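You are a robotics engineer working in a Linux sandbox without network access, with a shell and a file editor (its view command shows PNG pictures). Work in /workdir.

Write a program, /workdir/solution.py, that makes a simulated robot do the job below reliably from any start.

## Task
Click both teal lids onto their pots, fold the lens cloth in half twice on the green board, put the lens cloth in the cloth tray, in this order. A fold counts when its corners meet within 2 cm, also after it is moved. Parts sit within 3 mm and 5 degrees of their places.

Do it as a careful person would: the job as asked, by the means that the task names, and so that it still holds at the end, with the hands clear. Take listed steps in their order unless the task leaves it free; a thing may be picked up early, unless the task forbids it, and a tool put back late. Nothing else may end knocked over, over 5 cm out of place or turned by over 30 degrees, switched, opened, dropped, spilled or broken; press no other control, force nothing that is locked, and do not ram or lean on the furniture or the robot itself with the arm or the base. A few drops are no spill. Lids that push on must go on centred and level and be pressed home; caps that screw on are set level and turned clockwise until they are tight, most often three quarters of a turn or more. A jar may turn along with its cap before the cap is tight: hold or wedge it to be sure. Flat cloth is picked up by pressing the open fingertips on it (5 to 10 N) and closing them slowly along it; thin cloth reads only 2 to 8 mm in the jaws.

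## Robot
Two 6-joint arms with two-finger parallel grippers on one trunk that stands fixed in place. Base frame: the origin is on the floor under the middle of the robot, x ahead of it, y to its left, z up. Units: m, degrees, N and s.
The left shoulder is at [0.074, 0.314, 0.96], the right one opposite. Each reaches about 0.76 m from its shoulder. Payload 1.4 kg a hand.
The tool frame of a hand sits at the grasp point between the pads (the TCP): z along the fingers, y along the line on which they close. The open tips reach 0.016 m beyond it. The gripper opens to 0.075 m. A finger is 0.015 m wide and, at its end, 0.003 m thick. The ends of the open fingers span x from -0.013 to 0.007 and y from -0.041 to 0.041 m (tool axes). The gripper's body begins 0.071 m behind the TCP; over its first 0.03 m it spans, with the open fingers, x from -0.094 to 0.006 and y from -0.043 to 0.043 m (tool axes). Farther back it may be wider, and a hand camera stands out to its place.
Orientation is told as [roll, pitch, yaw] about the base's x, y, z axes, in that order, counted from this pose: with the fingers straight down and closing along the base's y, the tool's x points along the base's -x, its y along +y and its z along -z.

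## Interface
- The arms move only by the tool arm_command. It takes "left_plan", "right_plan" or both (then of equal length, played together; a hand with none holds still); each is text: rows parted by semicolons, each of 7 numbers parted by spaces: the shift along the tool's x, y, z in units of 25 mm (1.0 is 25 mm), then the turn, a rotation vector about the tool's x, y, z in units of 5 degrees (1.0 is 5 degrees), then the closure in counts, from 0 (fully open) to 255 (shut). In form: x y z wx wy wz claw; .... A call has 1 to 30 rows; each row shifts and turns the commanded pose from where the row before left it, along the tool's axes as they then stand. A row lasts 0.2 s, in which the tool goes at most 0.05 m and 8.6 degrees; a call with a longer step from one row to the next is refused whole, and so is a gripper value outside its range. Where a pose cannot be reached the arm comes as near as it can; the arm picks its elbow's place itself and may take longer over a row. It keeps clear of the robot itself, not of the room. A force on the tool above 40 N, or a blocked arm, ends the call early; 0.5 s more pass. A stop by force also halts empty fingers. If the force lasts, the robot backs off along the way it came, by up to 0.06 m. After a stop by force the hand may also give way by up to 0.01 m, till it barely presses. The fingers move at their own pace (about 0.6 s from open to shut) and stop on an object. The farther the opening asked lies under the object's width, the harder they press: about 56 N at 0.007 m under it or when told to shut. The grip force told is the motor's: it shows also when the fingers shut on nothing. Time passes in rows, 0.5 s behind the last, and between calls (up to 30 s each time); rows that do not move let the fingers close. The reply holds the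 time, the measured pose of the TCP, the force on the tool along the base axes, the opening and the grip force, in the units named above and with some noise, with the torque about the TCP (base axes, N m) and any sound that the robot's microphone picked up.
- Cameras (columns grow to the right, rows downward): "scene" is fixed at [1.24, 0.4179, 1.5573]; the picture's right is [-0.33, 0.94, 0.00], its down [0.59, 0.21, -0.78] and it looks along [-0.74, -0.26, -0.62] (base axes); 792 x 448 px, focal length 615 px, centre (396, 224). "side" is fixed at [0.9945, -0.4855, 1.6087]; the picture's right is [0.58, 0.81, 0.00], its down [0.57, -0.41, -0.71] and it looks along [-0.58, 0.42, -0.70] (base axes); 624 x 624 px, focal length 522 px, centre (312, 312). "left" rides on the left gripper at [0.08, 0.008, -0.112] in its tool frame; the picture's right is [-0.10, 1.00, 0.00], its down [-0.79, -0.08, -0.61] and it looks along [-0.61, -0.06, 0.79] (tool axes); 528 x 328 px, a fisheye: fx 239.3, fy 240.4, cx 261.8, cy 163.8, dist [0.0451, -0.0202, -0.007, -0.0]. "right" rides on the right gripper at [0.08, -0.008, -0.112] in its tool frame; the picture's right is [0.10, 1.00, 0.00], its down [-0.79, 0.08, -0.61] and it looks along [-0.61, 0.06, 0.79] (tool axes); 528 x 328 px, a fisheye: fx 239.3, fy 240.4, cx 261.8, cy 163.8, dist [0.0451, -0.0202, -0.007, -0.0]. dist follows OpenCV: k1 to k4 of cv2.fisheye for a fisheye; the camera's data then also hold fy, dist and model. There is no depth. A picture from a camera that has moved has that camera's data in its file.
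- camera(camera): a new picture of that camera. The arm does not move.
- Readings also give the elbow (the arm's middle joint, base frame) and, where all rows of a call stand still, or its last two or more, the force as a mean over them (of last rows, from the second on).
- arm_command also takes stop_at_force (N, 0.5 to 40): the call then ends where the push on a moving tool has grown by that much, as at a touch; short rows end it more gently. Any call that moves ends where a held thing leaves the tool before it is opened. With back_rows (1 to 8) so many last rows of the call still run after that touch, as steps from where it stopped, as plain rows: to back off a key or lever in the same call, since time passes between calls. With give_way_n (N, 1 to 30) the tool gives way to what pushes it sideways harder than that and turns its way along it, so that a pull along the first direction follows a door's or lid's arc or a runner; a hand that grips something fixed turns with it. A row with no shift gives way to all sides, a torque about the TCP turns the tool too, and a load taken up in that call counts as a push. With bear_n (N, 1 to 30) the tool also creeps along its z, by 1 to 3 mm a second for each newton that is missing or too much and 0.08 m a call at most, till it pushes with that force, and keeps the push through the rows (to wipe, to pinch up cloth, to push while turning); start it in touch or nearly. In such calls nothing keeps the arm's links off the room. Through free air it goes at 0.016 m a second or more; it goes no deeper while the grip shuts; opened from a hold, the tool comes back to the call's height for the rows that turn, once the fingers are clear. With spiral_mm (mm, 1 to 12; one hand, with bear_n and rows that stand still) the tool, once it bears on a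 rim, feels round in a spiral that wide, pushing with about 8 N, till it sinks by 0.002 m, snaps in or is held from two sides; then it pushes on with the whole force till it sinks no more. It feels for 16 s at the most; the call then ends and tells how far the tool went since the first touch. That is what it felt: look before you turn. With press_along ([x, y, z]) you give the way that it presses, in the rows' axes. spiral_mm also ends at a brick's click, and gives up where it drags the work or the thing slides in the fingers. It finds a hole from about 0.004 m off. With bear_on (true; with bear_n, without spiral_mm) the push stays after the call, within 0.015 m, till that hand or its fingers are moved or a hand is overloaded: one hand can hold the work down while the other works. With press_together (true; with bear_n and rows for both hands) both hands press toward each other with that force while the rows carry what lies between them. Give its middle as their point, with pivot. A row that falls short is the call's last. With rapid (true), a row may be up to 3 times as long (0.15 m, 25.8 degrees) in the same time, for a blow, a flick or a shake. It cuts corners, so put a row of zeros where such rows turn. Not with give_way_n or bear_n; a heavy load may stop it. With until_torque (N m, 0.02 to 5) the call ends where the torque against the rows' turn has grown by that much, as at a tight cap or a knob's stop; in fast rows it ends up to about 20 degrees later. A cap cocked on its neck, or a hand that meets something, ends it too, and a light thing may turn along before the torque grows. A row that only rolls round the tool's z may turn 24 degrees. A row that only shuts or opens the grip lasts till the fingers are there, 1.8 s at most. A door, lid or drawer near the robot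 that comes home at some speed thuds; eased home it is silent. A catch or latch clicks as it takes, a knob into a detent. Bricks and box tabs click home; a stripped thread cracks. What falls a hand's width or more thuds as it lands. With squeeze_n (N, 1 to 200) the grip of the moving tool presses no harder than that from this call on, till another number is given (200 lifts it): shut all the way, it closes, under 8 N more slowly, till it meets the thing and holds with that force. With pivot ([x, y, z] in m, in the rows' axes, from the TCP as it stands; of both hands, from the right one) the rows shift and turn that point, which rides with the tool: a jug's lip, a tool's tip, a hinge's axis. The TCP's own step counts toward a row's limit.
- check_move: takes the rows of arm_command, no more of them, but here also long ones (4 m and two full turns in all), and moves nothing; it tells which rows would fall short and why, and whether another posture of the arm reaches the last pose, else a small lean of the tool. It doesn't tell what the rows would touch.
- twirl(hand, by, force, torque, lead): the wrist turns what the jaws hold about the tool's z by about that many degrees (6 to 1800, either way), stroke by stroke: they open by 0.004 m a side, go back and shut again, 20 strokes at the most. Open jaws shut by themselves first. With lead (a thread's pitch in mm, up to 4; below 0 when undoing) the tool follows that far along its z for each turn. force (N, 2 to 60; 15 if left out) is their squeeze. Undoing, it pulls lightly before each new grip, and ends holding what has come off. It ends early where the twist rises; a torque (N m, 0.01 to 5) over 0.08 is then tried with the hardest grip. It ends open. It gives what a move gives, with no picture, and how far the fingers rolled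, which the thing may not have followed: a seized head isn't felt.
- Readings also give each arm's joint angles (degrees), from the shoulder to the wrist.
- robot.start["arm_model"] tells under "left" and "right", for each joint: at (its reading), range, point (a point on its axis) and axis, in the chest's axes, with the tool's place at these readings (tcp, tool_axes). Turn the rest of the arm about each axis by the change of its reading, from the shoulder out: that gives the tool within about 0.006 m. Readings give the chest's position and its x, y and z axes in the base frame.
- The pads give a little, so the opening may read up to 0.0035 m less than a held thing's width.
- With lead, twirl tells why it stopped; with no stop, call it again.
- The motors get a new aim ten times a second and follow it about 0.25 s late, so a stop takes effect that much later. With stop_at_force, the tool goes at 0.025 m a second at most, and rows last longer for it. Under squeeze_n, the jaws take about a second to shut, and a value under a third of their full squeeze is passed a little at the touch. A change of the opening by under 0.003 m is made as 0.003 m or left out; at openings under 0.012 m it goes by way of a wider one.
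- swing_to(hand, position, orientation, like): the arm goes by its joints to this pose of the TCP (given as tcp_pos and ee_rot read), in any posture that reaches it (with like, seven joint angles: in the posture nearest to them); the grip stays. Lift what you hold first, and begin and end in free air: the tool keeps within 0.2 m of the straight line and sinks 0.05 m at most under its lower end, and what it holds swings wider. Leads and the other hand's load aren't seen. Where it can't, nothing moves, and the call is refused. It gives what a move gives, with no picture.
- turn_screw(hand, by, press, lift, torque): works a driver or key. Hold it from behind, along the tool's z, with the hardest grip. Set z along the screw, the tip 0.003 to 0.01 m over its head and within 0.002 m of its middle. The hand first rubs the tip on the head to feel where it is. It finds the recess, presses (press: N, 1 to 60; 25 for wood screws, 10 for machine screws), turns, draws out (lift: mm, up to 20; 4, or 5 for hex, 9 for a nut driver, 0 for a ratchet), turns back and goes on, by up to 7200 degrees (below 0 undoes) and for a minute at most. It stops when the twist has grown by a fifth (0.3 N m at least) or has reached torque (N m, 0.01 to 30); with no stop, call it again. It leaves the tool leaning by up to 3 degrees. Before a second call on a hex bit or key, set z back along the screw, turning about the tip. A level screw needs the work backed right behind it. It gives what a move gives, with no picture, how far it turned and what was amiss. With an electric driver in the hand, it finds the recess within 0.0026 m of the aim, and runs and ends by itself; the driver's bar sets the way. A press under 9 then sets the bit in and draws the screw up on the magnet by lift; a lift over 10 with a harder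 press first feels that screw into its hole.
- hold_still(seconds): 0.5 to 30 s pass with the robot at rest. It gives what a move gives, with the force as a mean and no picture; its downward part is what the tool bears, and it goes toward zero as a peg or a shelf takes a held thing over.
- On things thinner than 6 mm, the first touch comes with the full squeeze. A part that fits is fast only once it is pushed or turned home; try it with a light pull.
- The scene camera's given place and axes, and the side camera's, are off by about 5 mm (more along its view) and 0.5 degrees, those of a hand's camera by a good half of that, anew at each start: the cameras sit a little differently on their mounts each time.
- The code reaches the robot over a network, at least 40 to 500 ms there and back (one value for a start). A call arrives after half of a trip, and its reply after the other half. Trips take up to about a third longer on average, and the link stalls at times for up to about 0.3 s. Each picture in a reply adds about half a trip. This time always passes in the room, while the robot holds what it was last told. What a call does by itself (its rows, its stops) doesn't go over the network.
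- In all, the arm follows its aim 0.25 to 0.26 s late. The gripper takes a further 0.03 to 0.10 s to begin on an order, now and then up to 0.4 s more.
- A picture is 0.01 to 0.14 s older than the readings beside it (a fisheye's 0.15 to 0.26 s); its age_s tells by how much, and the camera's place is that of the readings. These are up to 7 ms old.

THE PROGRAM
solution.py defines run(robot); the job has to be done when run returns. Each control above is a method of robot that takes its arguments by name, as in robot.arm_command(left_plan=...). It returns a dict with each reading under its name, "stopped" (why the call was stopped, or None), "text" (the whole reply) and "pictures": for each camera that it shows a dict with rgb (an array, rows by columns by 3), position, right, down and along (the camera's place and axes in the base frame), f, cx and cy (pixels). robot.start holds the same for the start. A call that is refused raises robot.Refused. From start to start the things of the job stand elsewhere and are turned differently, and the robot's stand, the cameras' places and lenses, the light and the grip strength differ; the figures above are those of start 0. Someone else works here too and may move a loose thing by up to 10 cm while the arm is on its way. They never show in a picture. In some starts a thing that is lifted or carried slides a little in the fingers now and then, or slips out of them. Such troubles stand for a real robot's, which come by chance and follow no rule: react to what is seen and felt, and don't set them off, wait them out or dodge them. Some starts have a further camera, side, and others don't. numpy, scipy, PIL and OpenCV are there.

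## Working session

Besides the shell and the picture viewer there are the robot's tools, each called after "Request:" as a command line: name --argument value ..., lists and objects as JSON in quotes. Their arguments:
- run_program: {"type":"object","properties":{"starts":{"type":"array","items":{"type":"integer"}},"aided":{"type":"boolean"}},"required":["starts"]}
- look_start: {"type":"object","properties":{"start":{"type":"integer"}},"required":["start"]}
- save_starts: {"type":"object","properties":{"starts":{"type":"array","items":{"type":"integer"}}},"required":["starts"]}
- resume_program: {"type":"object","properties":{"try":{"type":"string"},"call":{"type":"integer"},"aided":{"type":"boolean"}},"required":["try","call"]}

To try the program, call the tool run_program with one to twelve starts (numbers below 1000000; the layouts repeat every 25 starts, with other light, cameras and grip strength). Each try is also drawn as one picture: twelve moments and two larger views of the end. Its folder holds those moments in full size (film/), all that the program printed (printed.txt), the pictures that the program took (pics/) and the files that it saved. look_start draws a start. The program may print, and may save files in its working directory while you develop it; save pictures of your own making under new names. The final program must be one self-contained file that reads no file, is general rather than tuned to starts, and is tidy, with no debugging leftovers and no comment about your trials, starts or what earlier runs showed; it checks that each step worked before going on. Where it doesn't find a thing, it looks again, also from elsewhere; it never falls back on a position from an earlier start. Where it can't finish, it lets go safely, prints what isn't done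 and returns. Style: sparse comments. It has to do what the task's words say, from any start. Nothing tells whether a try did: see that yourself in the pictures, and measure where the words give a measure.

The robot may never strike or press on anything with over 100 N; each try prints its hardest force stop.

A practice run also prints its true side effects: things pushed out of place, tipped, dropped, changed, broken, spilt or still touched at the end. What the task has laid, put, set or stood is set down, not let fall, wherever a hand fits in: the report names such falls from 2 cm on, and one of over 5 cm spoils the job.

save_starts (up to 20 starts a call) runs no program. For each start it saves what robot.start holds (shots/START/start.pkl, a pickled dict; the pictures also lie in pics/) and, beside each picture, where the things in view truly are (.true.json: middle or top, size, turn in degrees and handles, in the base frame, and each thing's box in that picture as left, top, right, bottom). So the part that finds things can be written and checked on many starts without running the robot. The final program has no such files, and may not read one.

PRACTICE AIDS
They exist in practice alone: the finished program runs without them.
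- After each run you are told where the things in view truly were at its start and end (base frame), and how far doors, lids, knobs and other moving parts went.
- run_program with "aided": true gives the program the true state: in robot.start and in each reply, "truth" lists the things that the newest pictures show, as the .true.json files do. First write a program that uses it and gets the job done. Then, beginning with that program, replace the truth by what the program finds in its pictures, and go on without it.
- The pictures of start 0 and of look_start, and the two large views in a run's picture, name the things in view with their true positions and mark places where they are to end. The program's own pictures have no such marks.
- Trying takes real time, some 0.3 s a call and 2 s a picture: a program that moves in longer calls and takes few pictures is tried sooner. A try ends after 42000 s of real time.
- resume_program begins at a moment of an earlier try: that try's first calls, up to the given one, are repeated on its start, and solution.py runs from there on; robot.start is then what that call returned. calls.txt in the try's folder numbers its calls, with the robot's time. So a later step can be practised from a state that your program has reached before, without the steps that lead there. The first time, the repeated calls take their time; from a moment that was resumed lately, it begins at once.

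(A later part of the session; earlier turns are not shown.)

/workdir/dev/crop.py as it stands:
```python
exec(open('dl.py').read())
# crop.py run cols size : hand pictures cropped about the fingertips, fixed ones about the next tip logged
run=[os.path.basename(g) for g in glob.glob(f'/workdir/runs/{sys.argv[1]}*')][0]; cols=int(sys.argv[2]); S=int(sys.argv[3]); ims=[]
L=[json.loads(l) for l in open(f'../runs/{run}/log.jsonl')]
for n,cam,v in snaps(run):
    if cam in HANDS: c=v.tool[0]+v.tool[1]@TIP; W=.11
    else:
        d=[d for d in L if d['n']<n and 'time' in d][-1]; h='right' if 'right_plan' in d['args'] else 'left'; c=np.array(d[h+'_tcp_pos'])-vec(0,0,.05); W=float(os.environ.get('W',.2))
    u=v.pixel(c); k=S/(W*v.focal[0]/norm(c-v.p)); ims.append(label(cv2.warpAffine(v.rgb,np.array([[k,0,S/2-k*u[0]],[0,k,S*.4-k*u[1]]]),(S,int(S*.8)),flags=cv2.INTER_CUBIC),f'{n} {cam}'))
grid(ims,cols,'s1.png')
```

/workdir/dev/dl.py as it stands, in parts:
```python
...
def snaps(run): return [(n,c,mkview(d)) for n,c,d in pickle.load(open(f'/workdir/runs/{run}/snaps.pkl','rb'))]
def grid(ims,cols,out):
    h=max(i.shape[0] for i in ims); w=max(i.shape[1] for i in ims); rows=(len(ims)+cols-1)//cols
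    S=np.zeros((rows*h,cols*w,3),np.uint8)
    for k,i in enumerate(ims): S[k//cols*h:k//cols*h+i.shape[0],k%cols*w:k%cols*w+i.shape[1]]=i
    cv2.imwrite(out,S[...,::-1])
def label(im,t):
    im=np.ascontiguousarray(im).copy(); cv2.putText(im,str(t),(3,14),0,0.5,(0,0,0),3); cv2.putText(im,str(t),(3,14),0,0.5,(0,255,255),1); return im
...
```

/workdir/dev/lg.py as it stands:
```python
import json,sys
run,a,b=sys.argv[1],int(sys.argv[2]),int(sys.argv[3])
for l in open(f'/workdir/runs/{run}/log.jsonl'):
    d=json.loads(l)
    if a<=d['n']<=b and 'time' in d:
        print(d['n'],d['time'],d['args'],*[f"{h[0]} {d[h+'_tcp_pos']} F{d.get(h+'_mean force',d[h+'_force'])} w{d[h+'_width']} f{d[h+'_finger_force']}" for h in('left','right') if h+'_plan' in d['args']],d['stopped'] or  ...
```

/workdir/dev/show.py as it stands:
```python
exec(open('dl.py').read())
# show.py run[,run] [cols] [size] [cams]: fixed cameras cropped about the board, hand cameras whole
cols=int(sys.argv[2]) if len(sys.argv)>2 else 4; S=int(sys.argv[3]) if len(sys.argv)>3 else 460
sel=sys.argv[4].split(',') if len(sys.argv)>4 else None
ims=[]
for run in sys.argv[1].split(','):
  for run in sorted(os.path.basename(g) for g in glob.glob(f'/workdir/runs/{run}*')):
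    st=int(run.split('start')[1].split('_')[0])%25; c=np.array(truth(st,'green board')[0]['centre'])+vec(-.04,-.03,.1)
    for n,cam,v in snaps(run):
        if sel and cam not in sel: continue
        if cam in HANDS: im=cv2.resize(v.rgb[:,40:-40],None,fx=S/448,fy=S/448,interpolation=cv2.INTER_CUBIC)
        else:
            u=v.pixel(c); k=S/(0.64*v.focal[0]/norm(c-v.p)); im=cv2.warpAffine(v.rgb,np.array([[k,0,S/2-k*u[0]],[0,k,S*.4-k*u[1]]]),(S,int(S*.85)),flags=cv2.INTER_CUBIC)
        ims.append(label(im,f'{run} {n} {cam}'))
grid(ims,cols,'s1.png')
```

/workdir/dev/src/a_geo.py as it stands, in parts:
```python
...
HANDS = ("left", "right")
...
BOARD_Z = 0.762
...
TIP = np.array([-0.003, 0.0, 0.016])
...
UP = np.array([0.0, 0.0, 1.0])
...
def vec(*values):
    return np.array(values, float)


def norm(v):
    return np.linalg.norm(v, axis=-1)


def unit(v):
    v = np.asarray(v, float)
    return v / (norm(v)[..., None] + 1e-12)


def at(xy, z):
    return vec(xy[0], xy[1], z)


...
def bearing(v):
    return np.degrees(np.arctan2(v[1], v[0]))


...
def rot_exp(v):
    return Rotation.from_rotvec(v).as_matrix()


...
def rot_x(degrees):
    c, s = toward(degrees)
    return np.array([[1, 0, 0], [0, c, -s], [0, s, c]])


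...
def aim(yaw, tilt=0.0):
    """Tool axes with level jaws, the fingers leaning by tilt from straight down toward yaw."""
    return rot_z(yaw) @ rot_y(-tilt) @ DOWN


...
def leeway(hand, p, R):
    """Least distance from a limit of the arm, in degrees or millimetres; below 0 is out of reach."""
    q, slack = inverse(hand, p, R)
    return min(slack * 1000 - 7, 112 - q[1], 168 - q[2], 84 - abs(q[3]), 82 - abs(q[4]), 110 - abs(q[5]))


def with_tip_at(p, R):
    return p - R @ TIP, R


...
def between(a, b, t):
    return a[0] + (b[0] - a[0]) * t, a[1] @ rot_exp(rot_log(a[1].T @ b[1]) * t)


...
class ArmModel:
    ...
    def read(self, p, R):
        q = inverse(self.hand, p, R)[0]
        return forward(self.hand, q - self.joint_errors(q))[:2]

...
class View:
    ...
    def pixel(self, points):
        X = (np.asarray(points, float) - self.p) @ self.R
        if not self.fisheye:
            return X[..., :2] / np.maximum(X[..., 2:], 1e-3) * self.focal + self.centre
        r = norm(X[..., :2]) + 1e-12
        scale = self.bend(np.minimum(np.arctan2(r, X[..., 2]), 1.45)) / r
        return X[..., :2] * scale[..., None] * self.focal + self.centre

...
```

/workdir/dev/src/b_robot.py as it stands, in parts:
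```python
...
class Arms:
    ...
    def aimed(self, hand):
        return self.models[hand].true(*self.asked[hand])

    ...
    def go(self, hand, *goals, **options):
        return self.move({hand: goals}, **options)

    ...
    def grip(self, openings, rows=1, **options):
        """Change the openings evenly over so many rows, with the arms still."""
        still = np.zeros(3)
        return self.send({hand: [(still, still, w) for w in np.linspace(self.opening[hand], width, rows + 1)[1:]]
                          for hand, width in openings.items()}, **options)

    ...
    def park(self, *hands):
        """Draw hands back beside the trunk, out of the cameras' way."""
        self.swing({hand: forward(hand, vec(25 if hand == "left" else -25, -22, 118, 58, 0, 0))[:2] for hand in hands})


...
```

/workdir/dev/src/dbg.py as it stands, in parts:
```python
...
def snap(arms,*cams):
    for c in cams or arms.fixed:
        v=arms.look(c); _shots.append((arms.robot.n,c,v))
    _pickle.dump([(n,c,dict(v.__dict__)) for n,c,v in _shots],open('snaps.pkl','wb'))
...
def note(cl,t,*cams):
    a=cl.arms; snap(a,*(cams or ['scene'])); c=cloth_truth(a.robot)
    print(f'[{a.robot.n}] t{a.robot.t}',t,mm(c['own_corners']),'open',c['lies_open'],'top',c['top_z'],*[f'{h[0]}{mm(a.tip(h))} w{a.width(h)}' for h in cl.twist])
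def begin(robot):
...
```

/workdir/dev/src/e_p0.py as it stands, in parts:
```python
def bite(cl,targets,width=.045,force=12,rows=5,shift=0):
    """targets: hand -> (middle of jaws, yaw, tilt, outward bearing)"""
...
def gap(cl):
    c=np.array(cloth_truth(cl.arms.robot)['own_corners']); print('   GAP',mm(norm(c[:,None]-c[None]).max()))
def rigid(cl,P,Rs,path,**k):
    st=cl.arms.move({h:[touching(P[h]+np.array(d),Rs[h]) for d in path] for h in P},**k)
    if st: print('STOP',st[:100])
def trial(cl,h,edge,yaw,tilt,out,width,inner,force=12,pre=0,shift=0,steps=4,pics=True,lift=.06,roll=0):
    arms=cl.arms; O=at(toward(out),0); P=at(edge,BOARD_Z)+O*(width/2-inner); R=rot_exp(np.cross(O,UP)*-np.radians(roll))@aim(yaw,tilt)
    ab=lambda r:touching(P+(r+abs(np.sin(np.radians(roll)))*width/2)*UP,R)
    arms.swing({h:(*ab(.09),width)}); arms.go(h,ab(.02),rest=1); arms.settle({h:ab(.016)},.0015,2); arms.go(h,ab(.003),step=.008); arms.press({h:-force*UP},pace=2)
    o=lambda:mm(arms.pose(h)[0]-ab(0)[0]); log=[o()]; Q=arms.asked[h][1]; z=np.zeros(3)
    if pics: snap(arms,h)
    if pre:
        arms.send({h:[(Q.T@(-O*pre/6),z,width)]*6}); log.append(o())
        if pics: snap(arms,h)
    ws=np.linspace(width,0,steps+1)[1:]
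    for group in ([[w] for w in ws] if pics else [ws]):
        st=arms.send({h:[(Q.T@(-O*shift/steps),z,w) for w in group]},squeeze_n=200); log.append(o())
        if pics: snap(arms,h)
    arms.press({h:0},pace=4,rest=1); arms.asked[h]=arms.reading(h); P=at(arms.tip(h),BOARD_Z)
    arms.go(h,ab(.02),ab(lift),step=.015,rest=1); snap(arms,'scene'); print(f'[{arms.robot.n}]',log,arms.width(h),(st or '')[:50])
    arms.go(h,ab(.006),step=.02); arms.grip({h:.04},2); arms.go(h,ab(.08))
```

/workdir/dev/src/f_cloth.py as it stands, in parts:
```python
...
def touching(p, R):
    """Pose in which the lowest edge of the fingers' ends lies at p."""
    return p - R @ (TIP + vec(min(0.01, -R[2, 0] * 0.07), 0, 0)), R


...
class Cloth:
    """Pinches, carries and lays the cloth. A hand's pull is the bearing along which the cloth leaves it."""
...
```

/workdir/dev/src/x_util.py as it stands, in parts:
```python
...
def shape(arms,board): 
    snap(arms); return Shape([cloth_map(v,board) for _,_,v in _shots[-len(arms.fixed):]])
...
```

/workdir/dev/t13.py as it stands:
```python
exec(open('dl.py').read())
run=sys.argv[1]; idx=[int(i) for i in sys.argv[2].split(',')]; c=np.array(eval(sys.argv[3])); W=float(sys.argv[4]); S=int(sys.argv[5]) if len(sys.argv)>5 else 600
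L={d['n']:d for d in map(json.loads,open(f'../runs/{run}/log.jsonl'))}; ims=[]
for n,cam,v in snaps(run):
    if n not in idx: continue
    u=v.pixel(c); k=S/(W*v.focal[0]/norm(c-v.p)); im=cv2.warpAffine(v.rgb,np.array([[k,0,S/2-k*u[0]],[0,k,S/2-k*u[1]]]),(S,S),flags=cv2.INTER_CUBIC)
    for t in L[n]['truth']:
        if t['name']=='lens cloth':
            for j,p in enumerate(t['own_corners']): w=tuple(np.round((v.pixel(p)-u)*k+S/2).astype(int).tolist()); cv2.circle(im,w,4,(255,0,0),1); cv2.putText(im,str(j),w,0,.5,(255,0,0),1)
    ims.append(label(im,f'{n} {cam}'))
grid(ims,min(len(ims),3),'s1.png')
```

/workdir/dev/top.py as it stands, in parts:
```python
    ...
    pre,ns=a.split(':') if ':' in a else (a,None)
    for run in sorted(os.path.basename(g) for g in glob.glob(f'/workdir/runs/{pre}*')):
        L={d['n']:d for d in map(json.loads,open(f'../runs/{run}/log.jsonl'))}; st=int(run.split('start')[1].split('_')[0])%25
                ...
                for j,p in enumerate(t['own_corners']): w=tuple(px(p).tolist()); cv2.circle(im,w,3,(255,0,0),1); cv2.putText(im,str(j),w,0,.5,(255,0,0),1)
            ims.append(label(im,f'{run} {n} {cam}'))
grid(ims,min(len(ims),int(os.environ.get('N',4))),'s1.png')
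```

Request:
resume_program --try "023_start0" --call 69 --aided true

```text
start 0: the program ran to its end; ended at 145 s after 19 calls; force stops 0; side effects: none; picture: runs/029_start0/film.png
truly, at the start (base frame, m): lens pad holder middle [0.554, 0.279, 0.774], turned -89.0 degrees; teal lid middle [0.434, 0.369, 0.756], turned -79.0 degrees; teal lid middle [0.454, 0.281, 0.756], turned -73.0 degrees; lens cloth middle [0.469, -0.308, 0.77], its own corners [[0.567, -0.278, 0.751], [0.519, -0.367, 0.751], [0.489, -0.356, 0.781], [0.36, -0.224, 0.751]], 30% lying open; green board top [0.494, -0.007, 0.762], turned -92.0 degrees; cloth tray top [0.45, 0.581, 0.754], turned -89.0 degrees; green board middle [0.494, -0.007, 0.756], turned -92.0 degrees; cloth tray middle [0.45, 0.581, 0.76], turned -89.0 degrees
truly, at the end (base frame, m): lens pad holder middle [0.554, 0.279, 0.774], turned -89.0 degrees; teal lid middle [0.434, 0.369, 0.756], turned -79.0 degrees; teal lid middle [0.454, 0.281, 0.756], turned -73.0 degrees; lens cloth middle [0.454, -0.004, 0.767], its own corners [[0.547, 0.146, 0.763], [0.517, 0.137, 0.763], [0.492, -0.172, 0.763], [0.54, -0.119, 0.764]], 48% lying open; green board top [0.494, -0.007, 0.762], turned -92.0 degrees; cloth tray top [0.45, 0.581, 0.754], turned -89.0 degrees; green board middle [0.494, -0.007, 0.756], turned -92.0 degrees; relay middle [0.649, -0.296, 0.765], turned -82.0 degrees; relay middle [0.685, -0.291, 0.765], turned -82.0 degrees; cloth tray middle [0.45, 0.581, 0.76], turned -89.0 degrees; water bottle middle [0.798, -0.212, 0.864], turned -125.0 degrees; cordless keyboard middle [0.845, 0.025, 0.764], turned -92.0 degrees; terminal block middle [0.657, -0.338, 0.76],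 turned -82.0 degrees; open parts tray middle [0.675, -0.335, 0.767], turned -82.0 degrees; terminal block middle [0.689, -0.333, 0.76], turned -82.0 degrees; bottle cap middle [0.798, -0.212, 0.971], turned -125.0 degrees
[16] [[-21, -16, -7], [-8, -5, 12], [-14, -11, 7], [-15, -11, 5], [-12, -10, 8]] 0.0023
```

```bash
cd /workdir/dev; python3 crop.py 029 3 500
```

```text
(no output)
```

View /workdir/dev/s1.png

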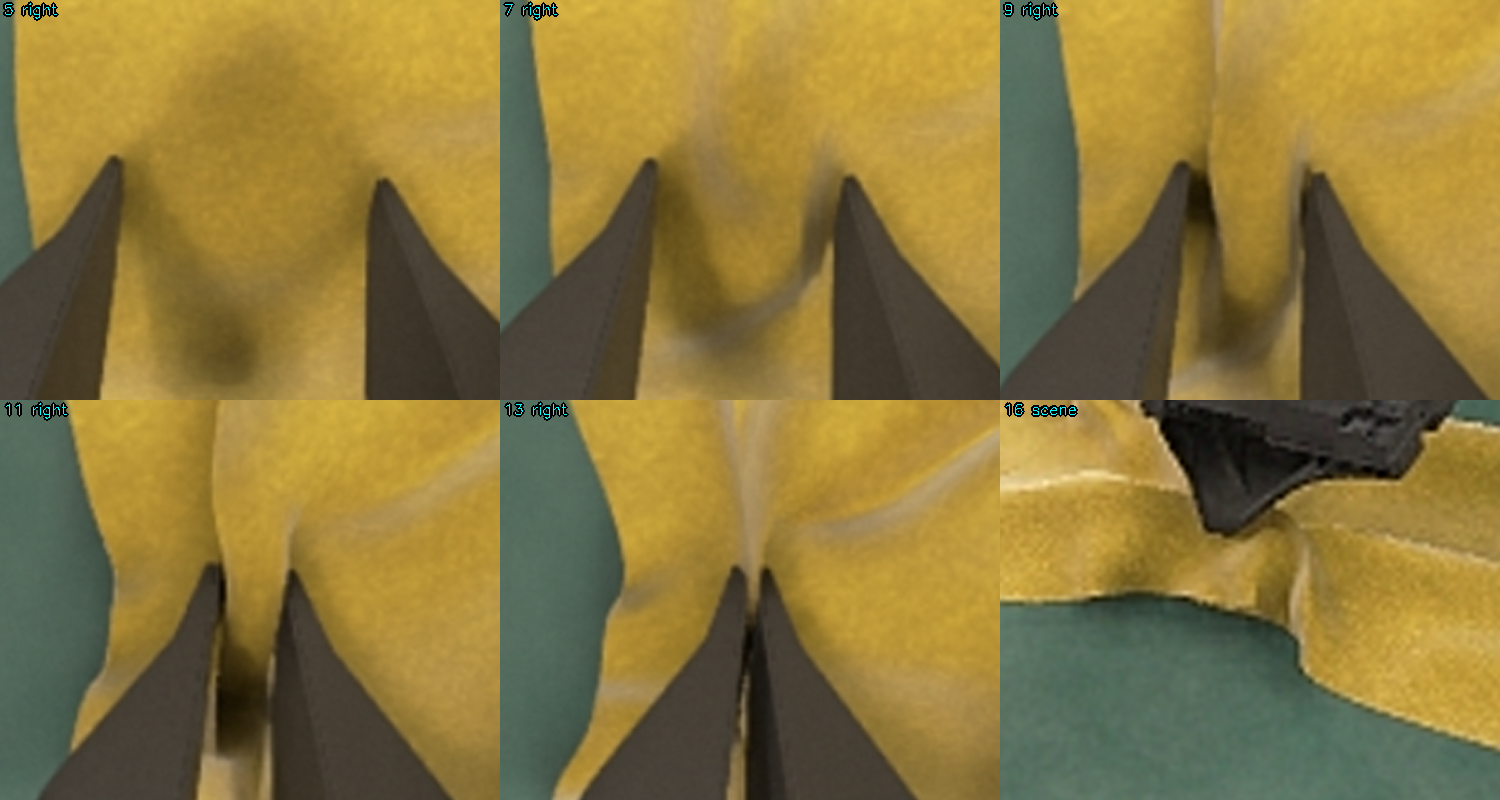

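```bash
cd /workdir/dev; python3 lg.py 029_start0 0 40 | cut -c1-220; python3 t13.py 029_start0 16 "(.47,0,.78)" .4 900
```

```text
1 126.4 {'right_plan': 15} r [0.499, -0.0074, 0.8637] F[0.5, 0.2, -0.9] w0.0553 f0.1  
2 127.6 {'right_plan': 3} r [0.4537, -0.041, 0.7895] F[2.0, 0.5, 1.0] w0.0553 f0.0  
3 130.0 {'right_plan': 8} r [0.4871, -0.0166, 0.7819] F[-2.7, -1.4, 3.8] w0.0553 f0.4  
4 132.2 {'right_plan': 8} r [0.4773, -0.0233, 0.7675] F[-16.4, -13.7, 21.4] w0.0554 f0.9  
6 133.6 {'right_plan': 1, 'squeeze_n': 200} r [0.4905, -0.012, 0.7864] F[-6.76, -4.97, 18.81] w0.04 f3.3  
8 135.4 {'right_plan': 1, 'squeeze_n': 200} r [0.4847, -0.0188, 0.7813] F[-14.38, -10.31, 20.3] w0.0265 f1.1 stopped in row 1 (right hand): the held thing left the tool; the commanded pose is now the measured one 
10 136.8 {'right_plan': 1, 'squeeze_n': 200} r [0.4832, -0.0187, 0.7789] F[-1.6, -1.02, 2.84] w0.0139 f2.8  
12 137.9 {'right_plan': 1, 'squeeze_n': 200} r [0.486, -0.0175, 0.7827] F[-1.03, -0.6, 2.44] w0.0023 f9.2  
14 139.2 {'right_plan': 2} r [0.4861, -0.0175, 0.7827] F[-3.13, -2.17, 0.86] w0.0023 f8.8  
15 140.8 {'right_plan': 5} r [0.4904, -0.0131, 0.8071] F[-5.4, -3.8, -2.4] w0.0023 f9.9  
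17 142.2 {'right_plan': 2} r [0.4828, -0.0193, 0.8005] F[1.5, 1.8, -0.2] w0.0023 f9.1  
18 143.9 {'right_plan': 2} r [0.4708, -0.0286, 0.7894] F[0.58, 0.82, -0.37] w0.0403 f0.1  
19 144.9 {'right_plan': 2} r [0.4936, -0.0117, 0.8328] F[-1.2, -0.4, -1.9] w0.0403 f0.1  
```

View /workdir/dev/s1.png

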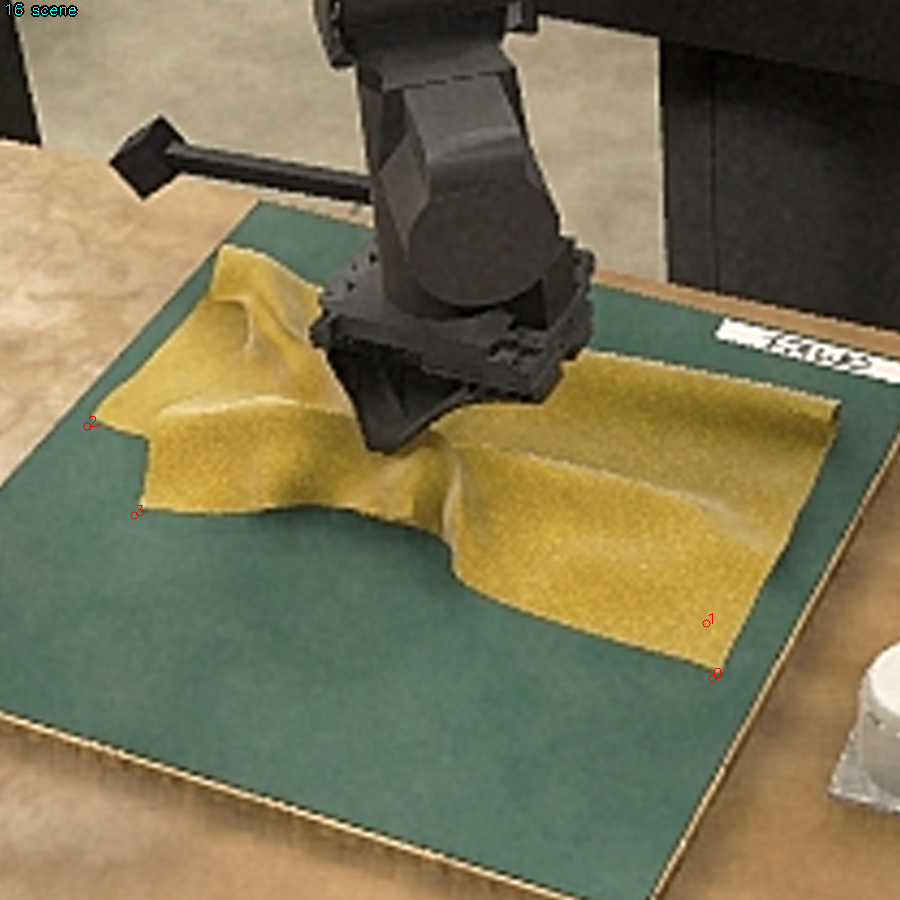

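```bash
cd /workdir/dev; sed -i "s/    ab=lambda r:touching(P+(r+abs/    assert leeway(h,*touching(P,R))>0\n&/" src/e_p0.py; cat > src/e_p.py <<'EOF'
def run(robot):
    arms,board=begin(robot); cl=Cloth(arms,board)
    trial(cl,'right',vec(.508,-.012),88,30,-2,.055,.04)
EOF
./b e_p0.py e_p.py; python3 - <<'EOF'
import os; os.environ['MODS']='a_geo b_robot d_see f_cloth'
exec(open('dl.py').read())
for yaw in (88,60,30):
    print(yaw,[round(leeway('right',*touching(vec(.496,-.012,.762),aim(yaw,t)))) for t in (0,10,20,30,40)])
EOF
```

```text
built
88 [-21, -1, 26, 45, 47]
60 [-33, -2, 38, 62, 63]
30 [-37, -3, 43, 63, 68]
```

Request:
resume_program --try "023_start0" --call 69 --aided true

```text
start 0: the program ran to its end; ended at 147 s after 21 calls; force stops 0; side effects: none; picture: runs/030_start0/film.png
truly, at the start (base frame, m): lens pad holder middle [0.554, 0.279, 0.774], turned -89.0 degrees; teal lid middle [0.434, 0.369, 0.756], turned -79.0 degrees; teal lid middle [0.454, 0.281, 0.756], turned -73.0 degrees; lens cloth middle [0.469, -0.308, 0.77], its own corners [[0.567, -0.278, 0.751], [0.519, -0.367, 0.751], [0.489, -0.356, 0.781], [0.36, -0.224, 0.751]], 30% lying open; green board top [0.494, -0.007, 0.762], turned -92.0 degrees; cloth tray top [0.45, 0.581, 0.754], turned -89.0 degrees; green board middle [0.494, -0.007, 0.756], turned -92.0 degrees; cloth tray middle [0.45, 0.581, 0.76], turned -89.0 degrees
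truly, at the end (base frame, m): lens pad holder middle [0.554, 0.279, 0.774], turned -89.0 degrees; teal lid middle [0.434, 0.369, 0.756], turned -79.0 degrees; teal lid middle [0.454, 0.281, 0.756], turned -73.0 degrees; lens cloth middle [0.454, -0.001, 0.766], its own corners [[0.542, 0.141, 0.763], [0.523, 0.131, 0.763], [0.505, -0.155, 0.763], [0.528, -0.139, 0.763]], 47% lying open; green board top [0.494, -0.007, 0.762], turned -92.0 degrees; cloth tray top [0.45, 0.581, 0.754], turned -89.0 degrees; green board middle [0.494, -0.007, 0.756], turned -92.0 degrees; relay middle [0.649, -0.296, 0.765], turned -82.0 degrees; relay middle [0.685, -0.291, 0.765], turned -82.0 degrees; cloth tray middle [0.45, 0.581, 0.76], turned -89.0 degrees; cordless keyboard middle [0.845, 0.025, 0.764], turned -92.0 degrees; water bottle middle [0.798, -0.212, 0.864], turned -125.0 degrees; terminal block middle [0.657, -0.338, 0.76], turned -82.0 degrees; open parts tray middle [0.675, -0.335, 0.767], turned -82.0 degrees; bottle cap middle [0.798, -0.212, 0.971], turned -125.0 degrees; terminal block middle [0.689, -0.333, 0.76], turned -82.0 degrees
[18] [[0, 0, 1], [-5, 0, 1], [-10, -1, 1], [-7, -1, 1], [-9, -1, 2]] 0.0022
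```

```bash
cd /workdir/dev; python3 crop.py 030 3 500
```

```text
(no output)
```

View /workdir/dev/s1.png

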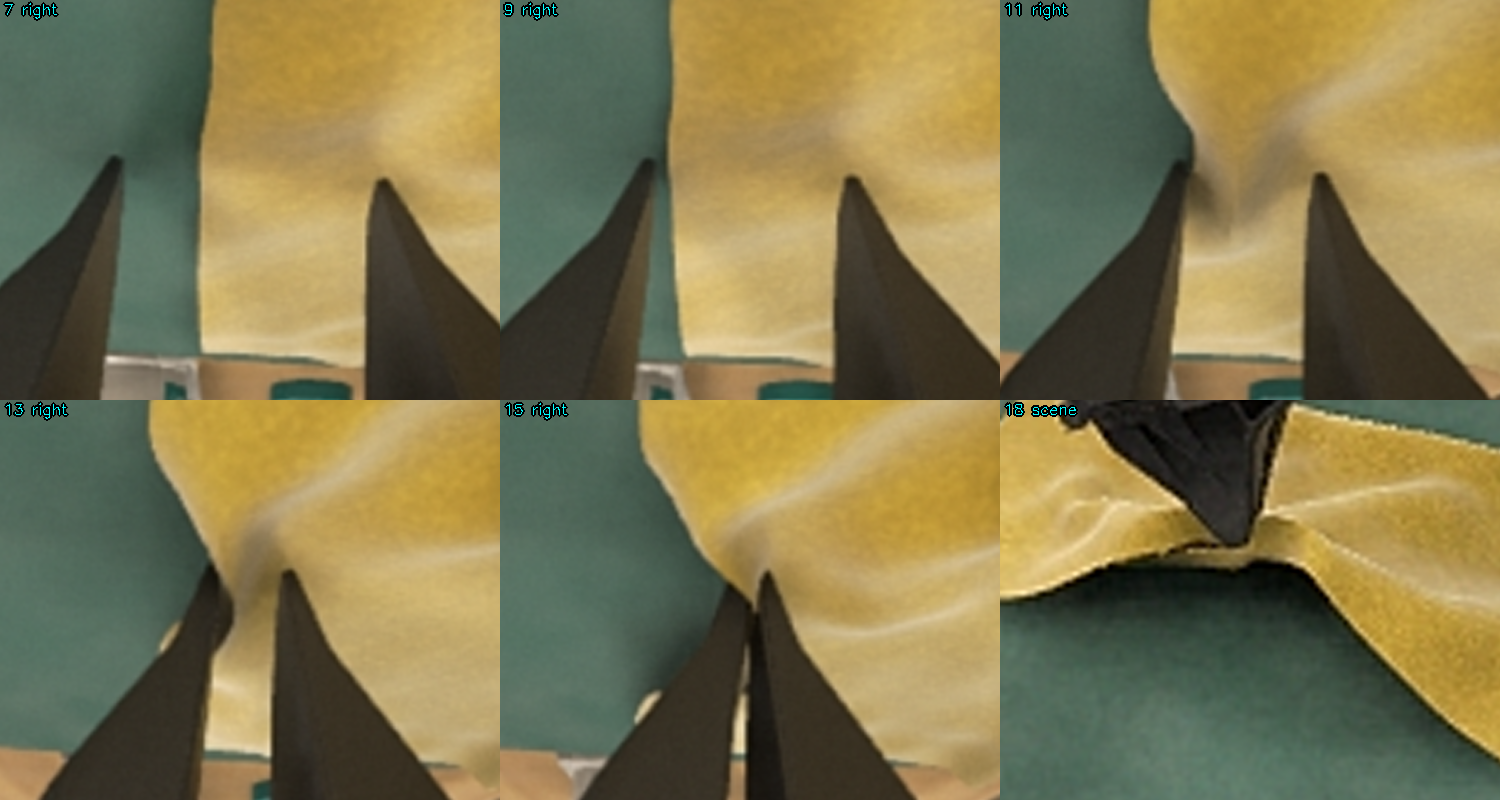

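```bash
cd /workdir/dev; cat > src/e_p.py <<'EOF'
def run(robot):
    arms,board=begin(robot); cl=Cloth(arms,board)
    P,Rs=bite(cl,{'left':(vec(.359,-.006),-45,38,180),'right':(vec(.496,-.011),86,38,0)},width=.052); snap(arms,'left','right')
    P['left'][0]-=.004; P['right'][0]+=.004
    rigid(cl,P,Rs,[(0,0,.1),(0,-.02,.19),(0,-.11,.19)],step=.03,rest=3); note(cl,'hang','scene','side')
    rigid(cl,P,Rs,[(0,.12,.006)],step=.03,rest=1); note(cl,'laid','scene')
    arms.grip({h:.03 for h in P},3); rigid(cl,P,Rs,[(0,.12,.08)],step=.03); cl.twist={}; arms.park(*HANDS); note(cl,'quarter','scene','side'); gap(cl)
EOF
./b e_p0.py e_p.py
```

```text
built
```

Request:
resume_program --try "023_start0" --call 69 --aided true

```text
start 0: the program ran to its end; ended at 159 s after 21 calls; force stops 0; side effects: none; picture: runs/031_start0/film.png
truly, at the start (base frame, m): lens pad holder middle [0.554, 0.279, 0.774], turned -89.0 degrees; teal lid middle [0.434, 0.369, 0.756], turned -79.0 degrees; teal lid middle [0.454, 0.281, 0.756], turned -73.0 degrees; lens cloth middle [0.469, -0.308, 0.77], its own corners [[0.567, -0.278, 0.751], [0.519, -0.367, 0.751], [0.489, -0.356, 0.781], [0.36, -0.224, 0.751]], 30% lying open; green board top [0.494, -0.007, 0.762], turned -92.0 degrees; cloth tray top [0.45, 0.581, 0.754], turned -89.0 degrees; green board middle [0.494, -0.007, 0.756], turned -92.0 degrees; cloth tray middle [0.45, 0.581, 0.76], turned -89.0 degrees
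truly, at the end (base frame, m): lens pad holder middle [0.554, 0.279, 0.774], turned -89.0 degrees; teal lid middle [0.434, 0.369, 0.756], turned -79.0 degrees; teal lid middle [0.454, 0.281, 0.756], turned -73.0 degrees; lens cloth middle [0.447, 0.065, 0.767], its own corners [[0.516, 0.033, 0.763], [0.512, 0.034, 0.764], [0.518, -0.032, 0.763], [0.548, -0.017, 0.763]], 31% lying open; green board top [0.494, -0.007, 0.762], turned -92.0 degrees; cloth tray top [0.45, 0.581, 0.754], turned -89.0 degrees; antistatic bag middle [0.38, -0.56, 0.761], turned -100.0 degrees; cloth tray middle [0.45, 0.581, 0.76], turned -89.0 degrees; grey instrument box middle [0.215, -0.725, 0.845], turned -86.0 degrees; antistatic bag middle [0.55, -0.535, 0.77], turned -78.0 degrees; stubby power driver middle [0.493, -0.675, 0.772], turned -28.0 degrees; relay middle [0.649, -0.296, 0.765], turned -82.0 degrees; capacitor middle [0.664, -0.379, 0.77], turned -82.0 degrees; terminal block middle [0.657, -0.338, 0.76], turned -82.0 degrees
[7] bite left yaw -45 off [-2, 1, 1] [8, 10, 1] w 0.002 
[7] bite right yaw 86 off [-1, 0, 1] [-10, 2, 1] w 0.0023 
[14] t142.4 hang [[509, -84, 835], [496, -104, 844], [487, -132, 797], [523, -131, 836]] open 0.15 top 0.964 l[383, -123, 958] w0.0018 r[485, -101, 957] w0.0022
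[16] t145.8 laid [[516, 33, 763], [512, 34, 764], [518, -32, 763], [548, -16, 763]] open 0.3 top 0.789 l[388, 99, 781] w0.0018 r[491, 129, 780] w0.0022
[21] t158.3 quarter [[516, 33, 763], [512, 34, 764], [518, -32, 763], [548, -17, 763]] open 0.31 top 0.79
   GAP 66
```

```bash
cd /workdir/dev; python3 show.py 031 4 440
```

```text
(no output)
```

View /workdir/dev/s1.png

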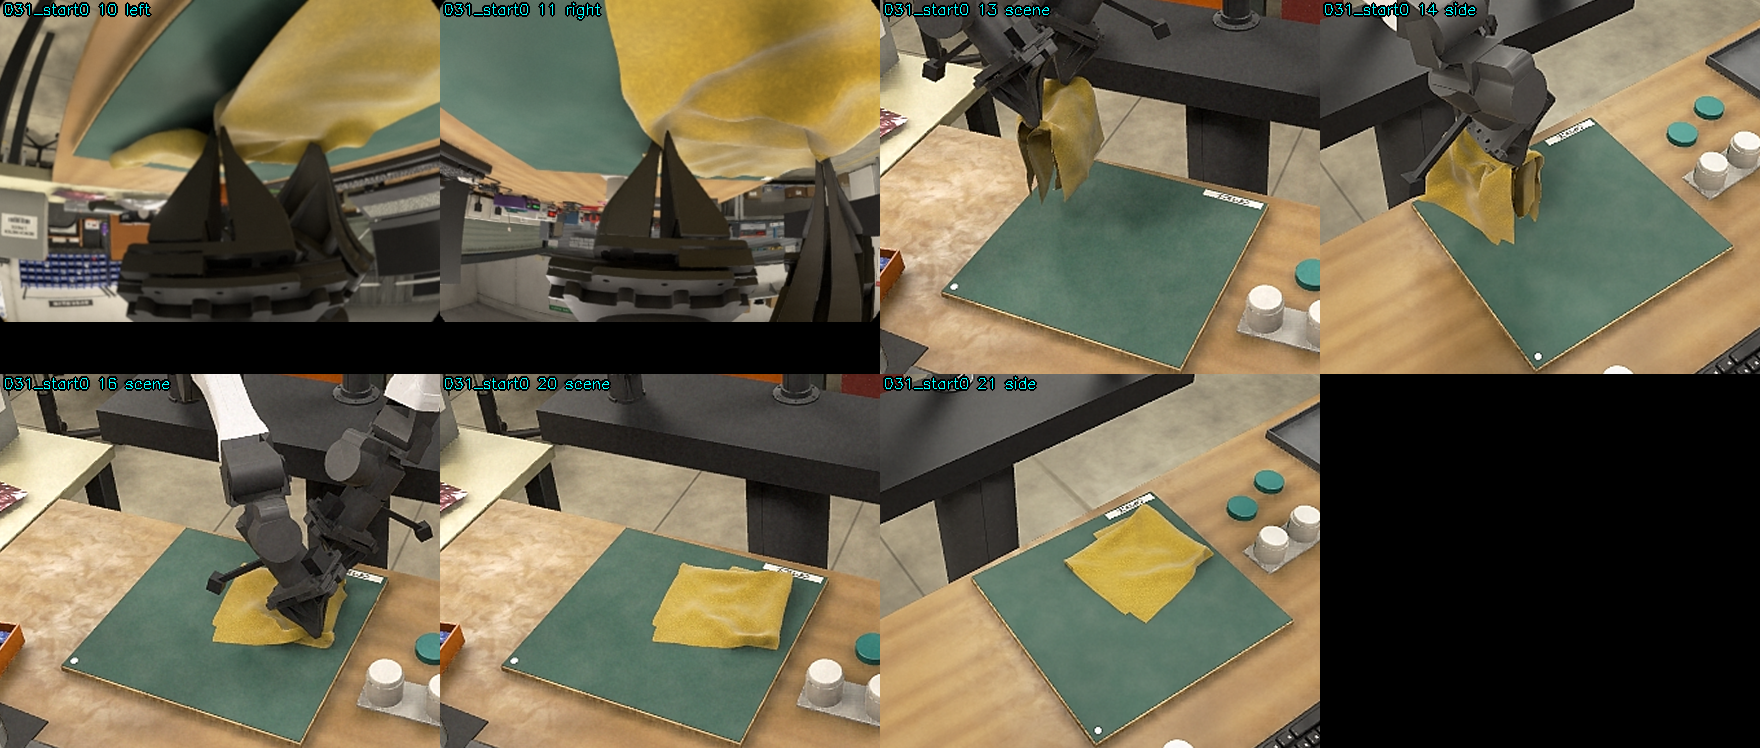

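```bash
cd /workdir/dev; python3 t13.py 031_start0 13,14 "(.45,-.11,.88)" .3 600; cp s1.png s2.png; python3 t13.py 031_start0 16,20,21 "(.45,.07,.77)" .3 600; python3 -c "
import cv2,numpy as np
a=cv2.imread('s2.png');b=cv2.imread('s1.png');a=np.pad(a,((0,0),(0,b.shape[1]-a.shape[1]),(0,0)));cv2.imwrite('s1.png',np.vstack([a,b]))"
```

```text
(no output)
```

View /workdir/dev/s1.png

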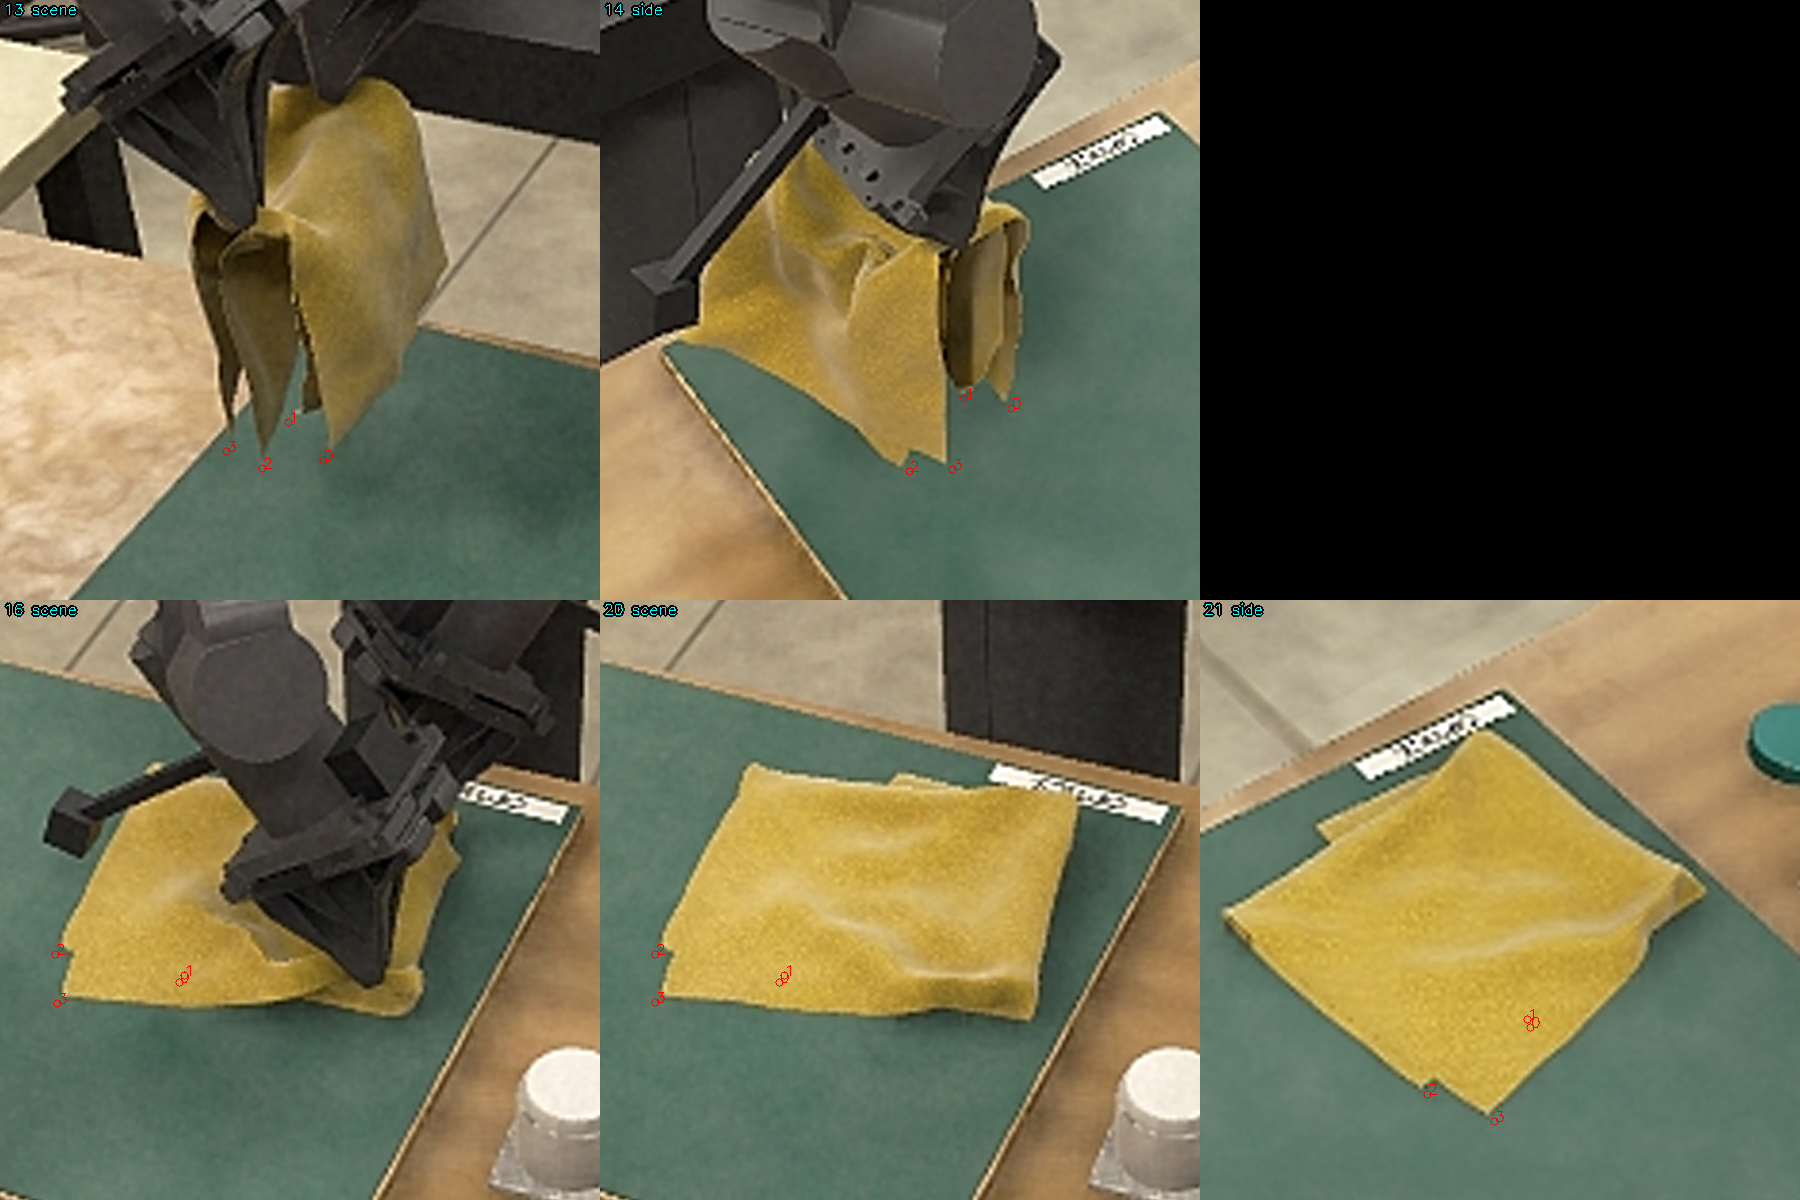

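```bash
cd /workdir/dev; python3 - <<'EOF'
import os; os.environ['MODS']='a_geo b_robot d_see f_cloth'
exec(open('dl.py').read())
for h,p,yaws in (('right',(.437,.136),(0,15,30)),('left',(.425,-.154),(0,-15,-30))):
  for yaw in yaws:
    print(h,yaw,[round(leeway(h,*touching(vec(*p,.762),aim(yaw,t)))) for t in (10,20,30,35,40,45)])
for r in (0,20,40,50): print(r,round(leeway('right',*with_tip_at(vec(.425,-.16,.775),rot_x(r)@aim(0,10)))))
EOF
```

```text
right 0 [-54, -25, 4, 17, 31, 43]
right 15 [-55, -18, 19, 37, 54, 55]
right 30 [-56, -13, 30, 50, 57, 60]
left 0 [-60, -32, -5, 8, 21, 33]
left -15 [-61, -25, 11, 29, 46, 54]
left -30 [-62, -20, 22, 43, 56, 58]
0 50
20 59
40 43
50 33
```

```bash
cd /workdir/dev; cat >> src/e_p0.py <<'EOF'
def flip(cl,h,P,R,goal,roll,high,tilt_end=None,n=8,low=.012,pic=True):
    arms=cl.arms; d=at(goal,BOARD_Z)-P; ax=unit(np.cross(UP,d)); path=[]
    R1=R if tilt_end is None else aim(bearing(R[:,1])-90,tilt_end); R1=rot_exp(ax*np.radians(roll))@R1
    for t in np.linspace(0,1,n+1)[1:]:
        a=np.pi*t; path.append(touching(P+d*(1-np.cos(a))/2+UP*(high*np.sin(a)+low*t),between((P,R),(P,R1),t)[1]))
    print('leeway',[round(leeway(h,*p)) for p in path])
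    for part in ((path[:4],path[4:6],path[6:]) if pic else (path,)):
        st=arms.go(h,*part,step=.03,rest=1)
        if st: print('STOP',st[:80])
        note(cl,'flip','scene')
    arms.grip({h:.03},3); note(cl,'open','scene'); p,Q=arms.aimed(h); arms.go(h,(p+.03*UP-.02*Q[:,2],Q),(p+.08*UP-.04*Q[:,2],Q),step=.02); cl.twist={}; arms.park(h); note(cl,'quarter','scene','side'); gap(cl)
EOF
cat > src/e_p.py <<'EOF'
def run(robot):
    arms,board=begin(robot); cl=Cloth(arms,board)
    P,Rs=bite(cl,{'right':(vec(.437,.138),8,33,90)},width=.052); snap(arms,'right')
    flip(cl,'right',P['right'],Rs['right'],vec(.427,-.145),40,.125,10)
EOF
./b e_p0.py e_p.py
```

```text
built
```

Request:
resume_program --try "023_start0" --call 69 --aided true

```text
start 0: the program ran to its end; ended at 158 s after 22 calls; force stops 0; side effects: none; picture: runs/032_start0/film.png
truly, at the start (base frame, m): lens pad holder middle [0.554, 0.279, 0.774], turned -89.0 degrees; teal lid middle [0.434, 0.369, 0.756], turned -79.0 degrees; teal lid middle [0.454, 0.281, 0.756], turned -73.0 degrees; lens cloth middle [0.469, -0.308, 0.77], its own corners [[0.567, -0.278, 0.751], [0.519, -0.367, 0.751], [0.489, -0.356, 0.781], [0.36, -0.224, 0.751]], 30% lying open; green board top [0.494, -0.007, 0.762], turned -92.0 degrees; cloth tray top [0.45, 0.581, 0.754], turned -89.0 degrees; green board middle [0.494, -0.007, 0.756], turned -92.0 degrees; cloth tray middle [0.45, 0.581, 0.76], turned -89.0 degrees
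truly, at the end (base frame, m): lens pad holder middle [0.554, 0.279, 0.774], turned -89.0 degrees; teal lid middle [0.434, 0.369, 0.756], turned -79.0 degrees; teal lid middle [0.454, 0.281, 0.756], turned -73.0 degrees; lens cloth middle [0.444, -0.07, 0.77], its own corners [[0.499, -0.147, 0.769], [0.551, -0.011, 0.767], [0.487, -0.17, 0.763], [0.524, -0.129, 0.763]], 30% lying open; green board top [0.494, -0.007, 0.762], turned -92.0 degrees; cloth tray top [0.45, 0.581, 0.754], turned -89.0 degrees; antistatic bag middle [0.38, -0.56, 0.761], turned -100.0 degrees; cloth tray middle [0.45, 0.581, 0.76], turned -89.0 degrees; grey instrument box middle [0.215, -0.725, 0.845], turned -86.0 degrees; antistatic bag middle [0.55, -0.535, 0.77], turned -78.0 degrees; stubby power driver middle [0.493, -0.675, 0.772], turned -28.0 degrees; capacitor middle [0.664, -0.379, 0.77], turned -82.0 degrees; relay middle [0.649, -0.296, 0.765], turned -82.0 degrees; terminal block middle [0.657, -0.338, 0.76], turned -82.0 degrees
[7] bite right yaw 8 off [-2, 1, 2] [0, -4, 2] w 0.0034 
leeway [27, 47, 51, 55, 59, 57, 50, 43]
[12] t146.8 flip [[509, 26, 877], [495, 125, 782], [487, -170, 763], [523, -129, 763]] open 0.37 top 0.905 r[447, -4, 890] w0.0018
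[14] t148.8 flip [[503, -73, 844], [551, -10, 767], [487, -170, 763], [523, -129, 763]] open 0.31 top 0.876 r[442, -102, 863] w0.0018
[16] t150.7 flip [[489, -116, 794], [551, -11, 767], [487, -170, 763], [524, -129, 763]] open 0.29 top 0.803 r[438, -144, 777] w0.0018
[18] t153.0 open [[503, -135, 774], [551, -11, 767], [487, -170, 763], [524, -129, 763]] open 0.3 top 0.802 r[437, -140, 780] w0.0295
[22] t157.6 quarter [[499, -147, 769], [551, -11, 767], [487, -170, 763], [524, -129, 763]] open 0.3 top 0.798
   GAP 171
```

```bash
cd /workdir/dev; cat > z.py <<'EOF'
exec(open('dl.py').read())
# z.py run[,run] cols size width [cams]: pictures cropped about the cloth, with its true corners
cols=int(sys.argv[2]); S=int(sys.argv[3]); W=float(sys.argv[4]); ims=[]; sel=sys.argv[5].split(',') if len(sys.argv)>5 else None
for pre in sys.argv[1].split(','):
  for run in sorted(os.path.basename(g) for g in glob.glob(f'/workdir/runs/{pre}*')):
    L={d['n']:d for d in map(json.loads,open(f'../runs/{run}/log.jsonl'))}; sn=snaps(run)
    for n,cam,v in sn[-int(os.environ.get('LAST',0)):]:
        if sel and cam not in sel and str(n) not in sel: continue
        T=[t for t in L[n]['truth'] if t['name']=='lens cloth']
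        c=np.array(T[0]['centre'])+vec(0,0,.01); u=v.pixel(c); k=S/(W*v.focal[0]/norm(c-v.p))
        if cam in HANDS: u=v.pixel(v.tool[0]+v.tool[1]@TIP); k=S/400
        o=vec(S/2,S*.42); im=cv2.warpAffine(v.rgb,np.c_[k*np.eye(2),o-k*u],(S,int(S*.8)),flags=cv2.INTER_CUBIC)
        for j,p in enumerate(T[0]['own_corners']): w=tuple(np.round((v.pixel(p)-u)*k+o).astype(int).tolist()); cv2.circle(im,w,3,(255,0,0),1); cv2.putText(im,str(j),w,0,.45,(255,0,0),1)
        ims.append(label(im,f'{run} {n} {cam}'))
grid(ims,min(cols,len(ims)),'s1.png')
EOF
python3 z.py 032 4 440 .4
```

```text
(no output)
```

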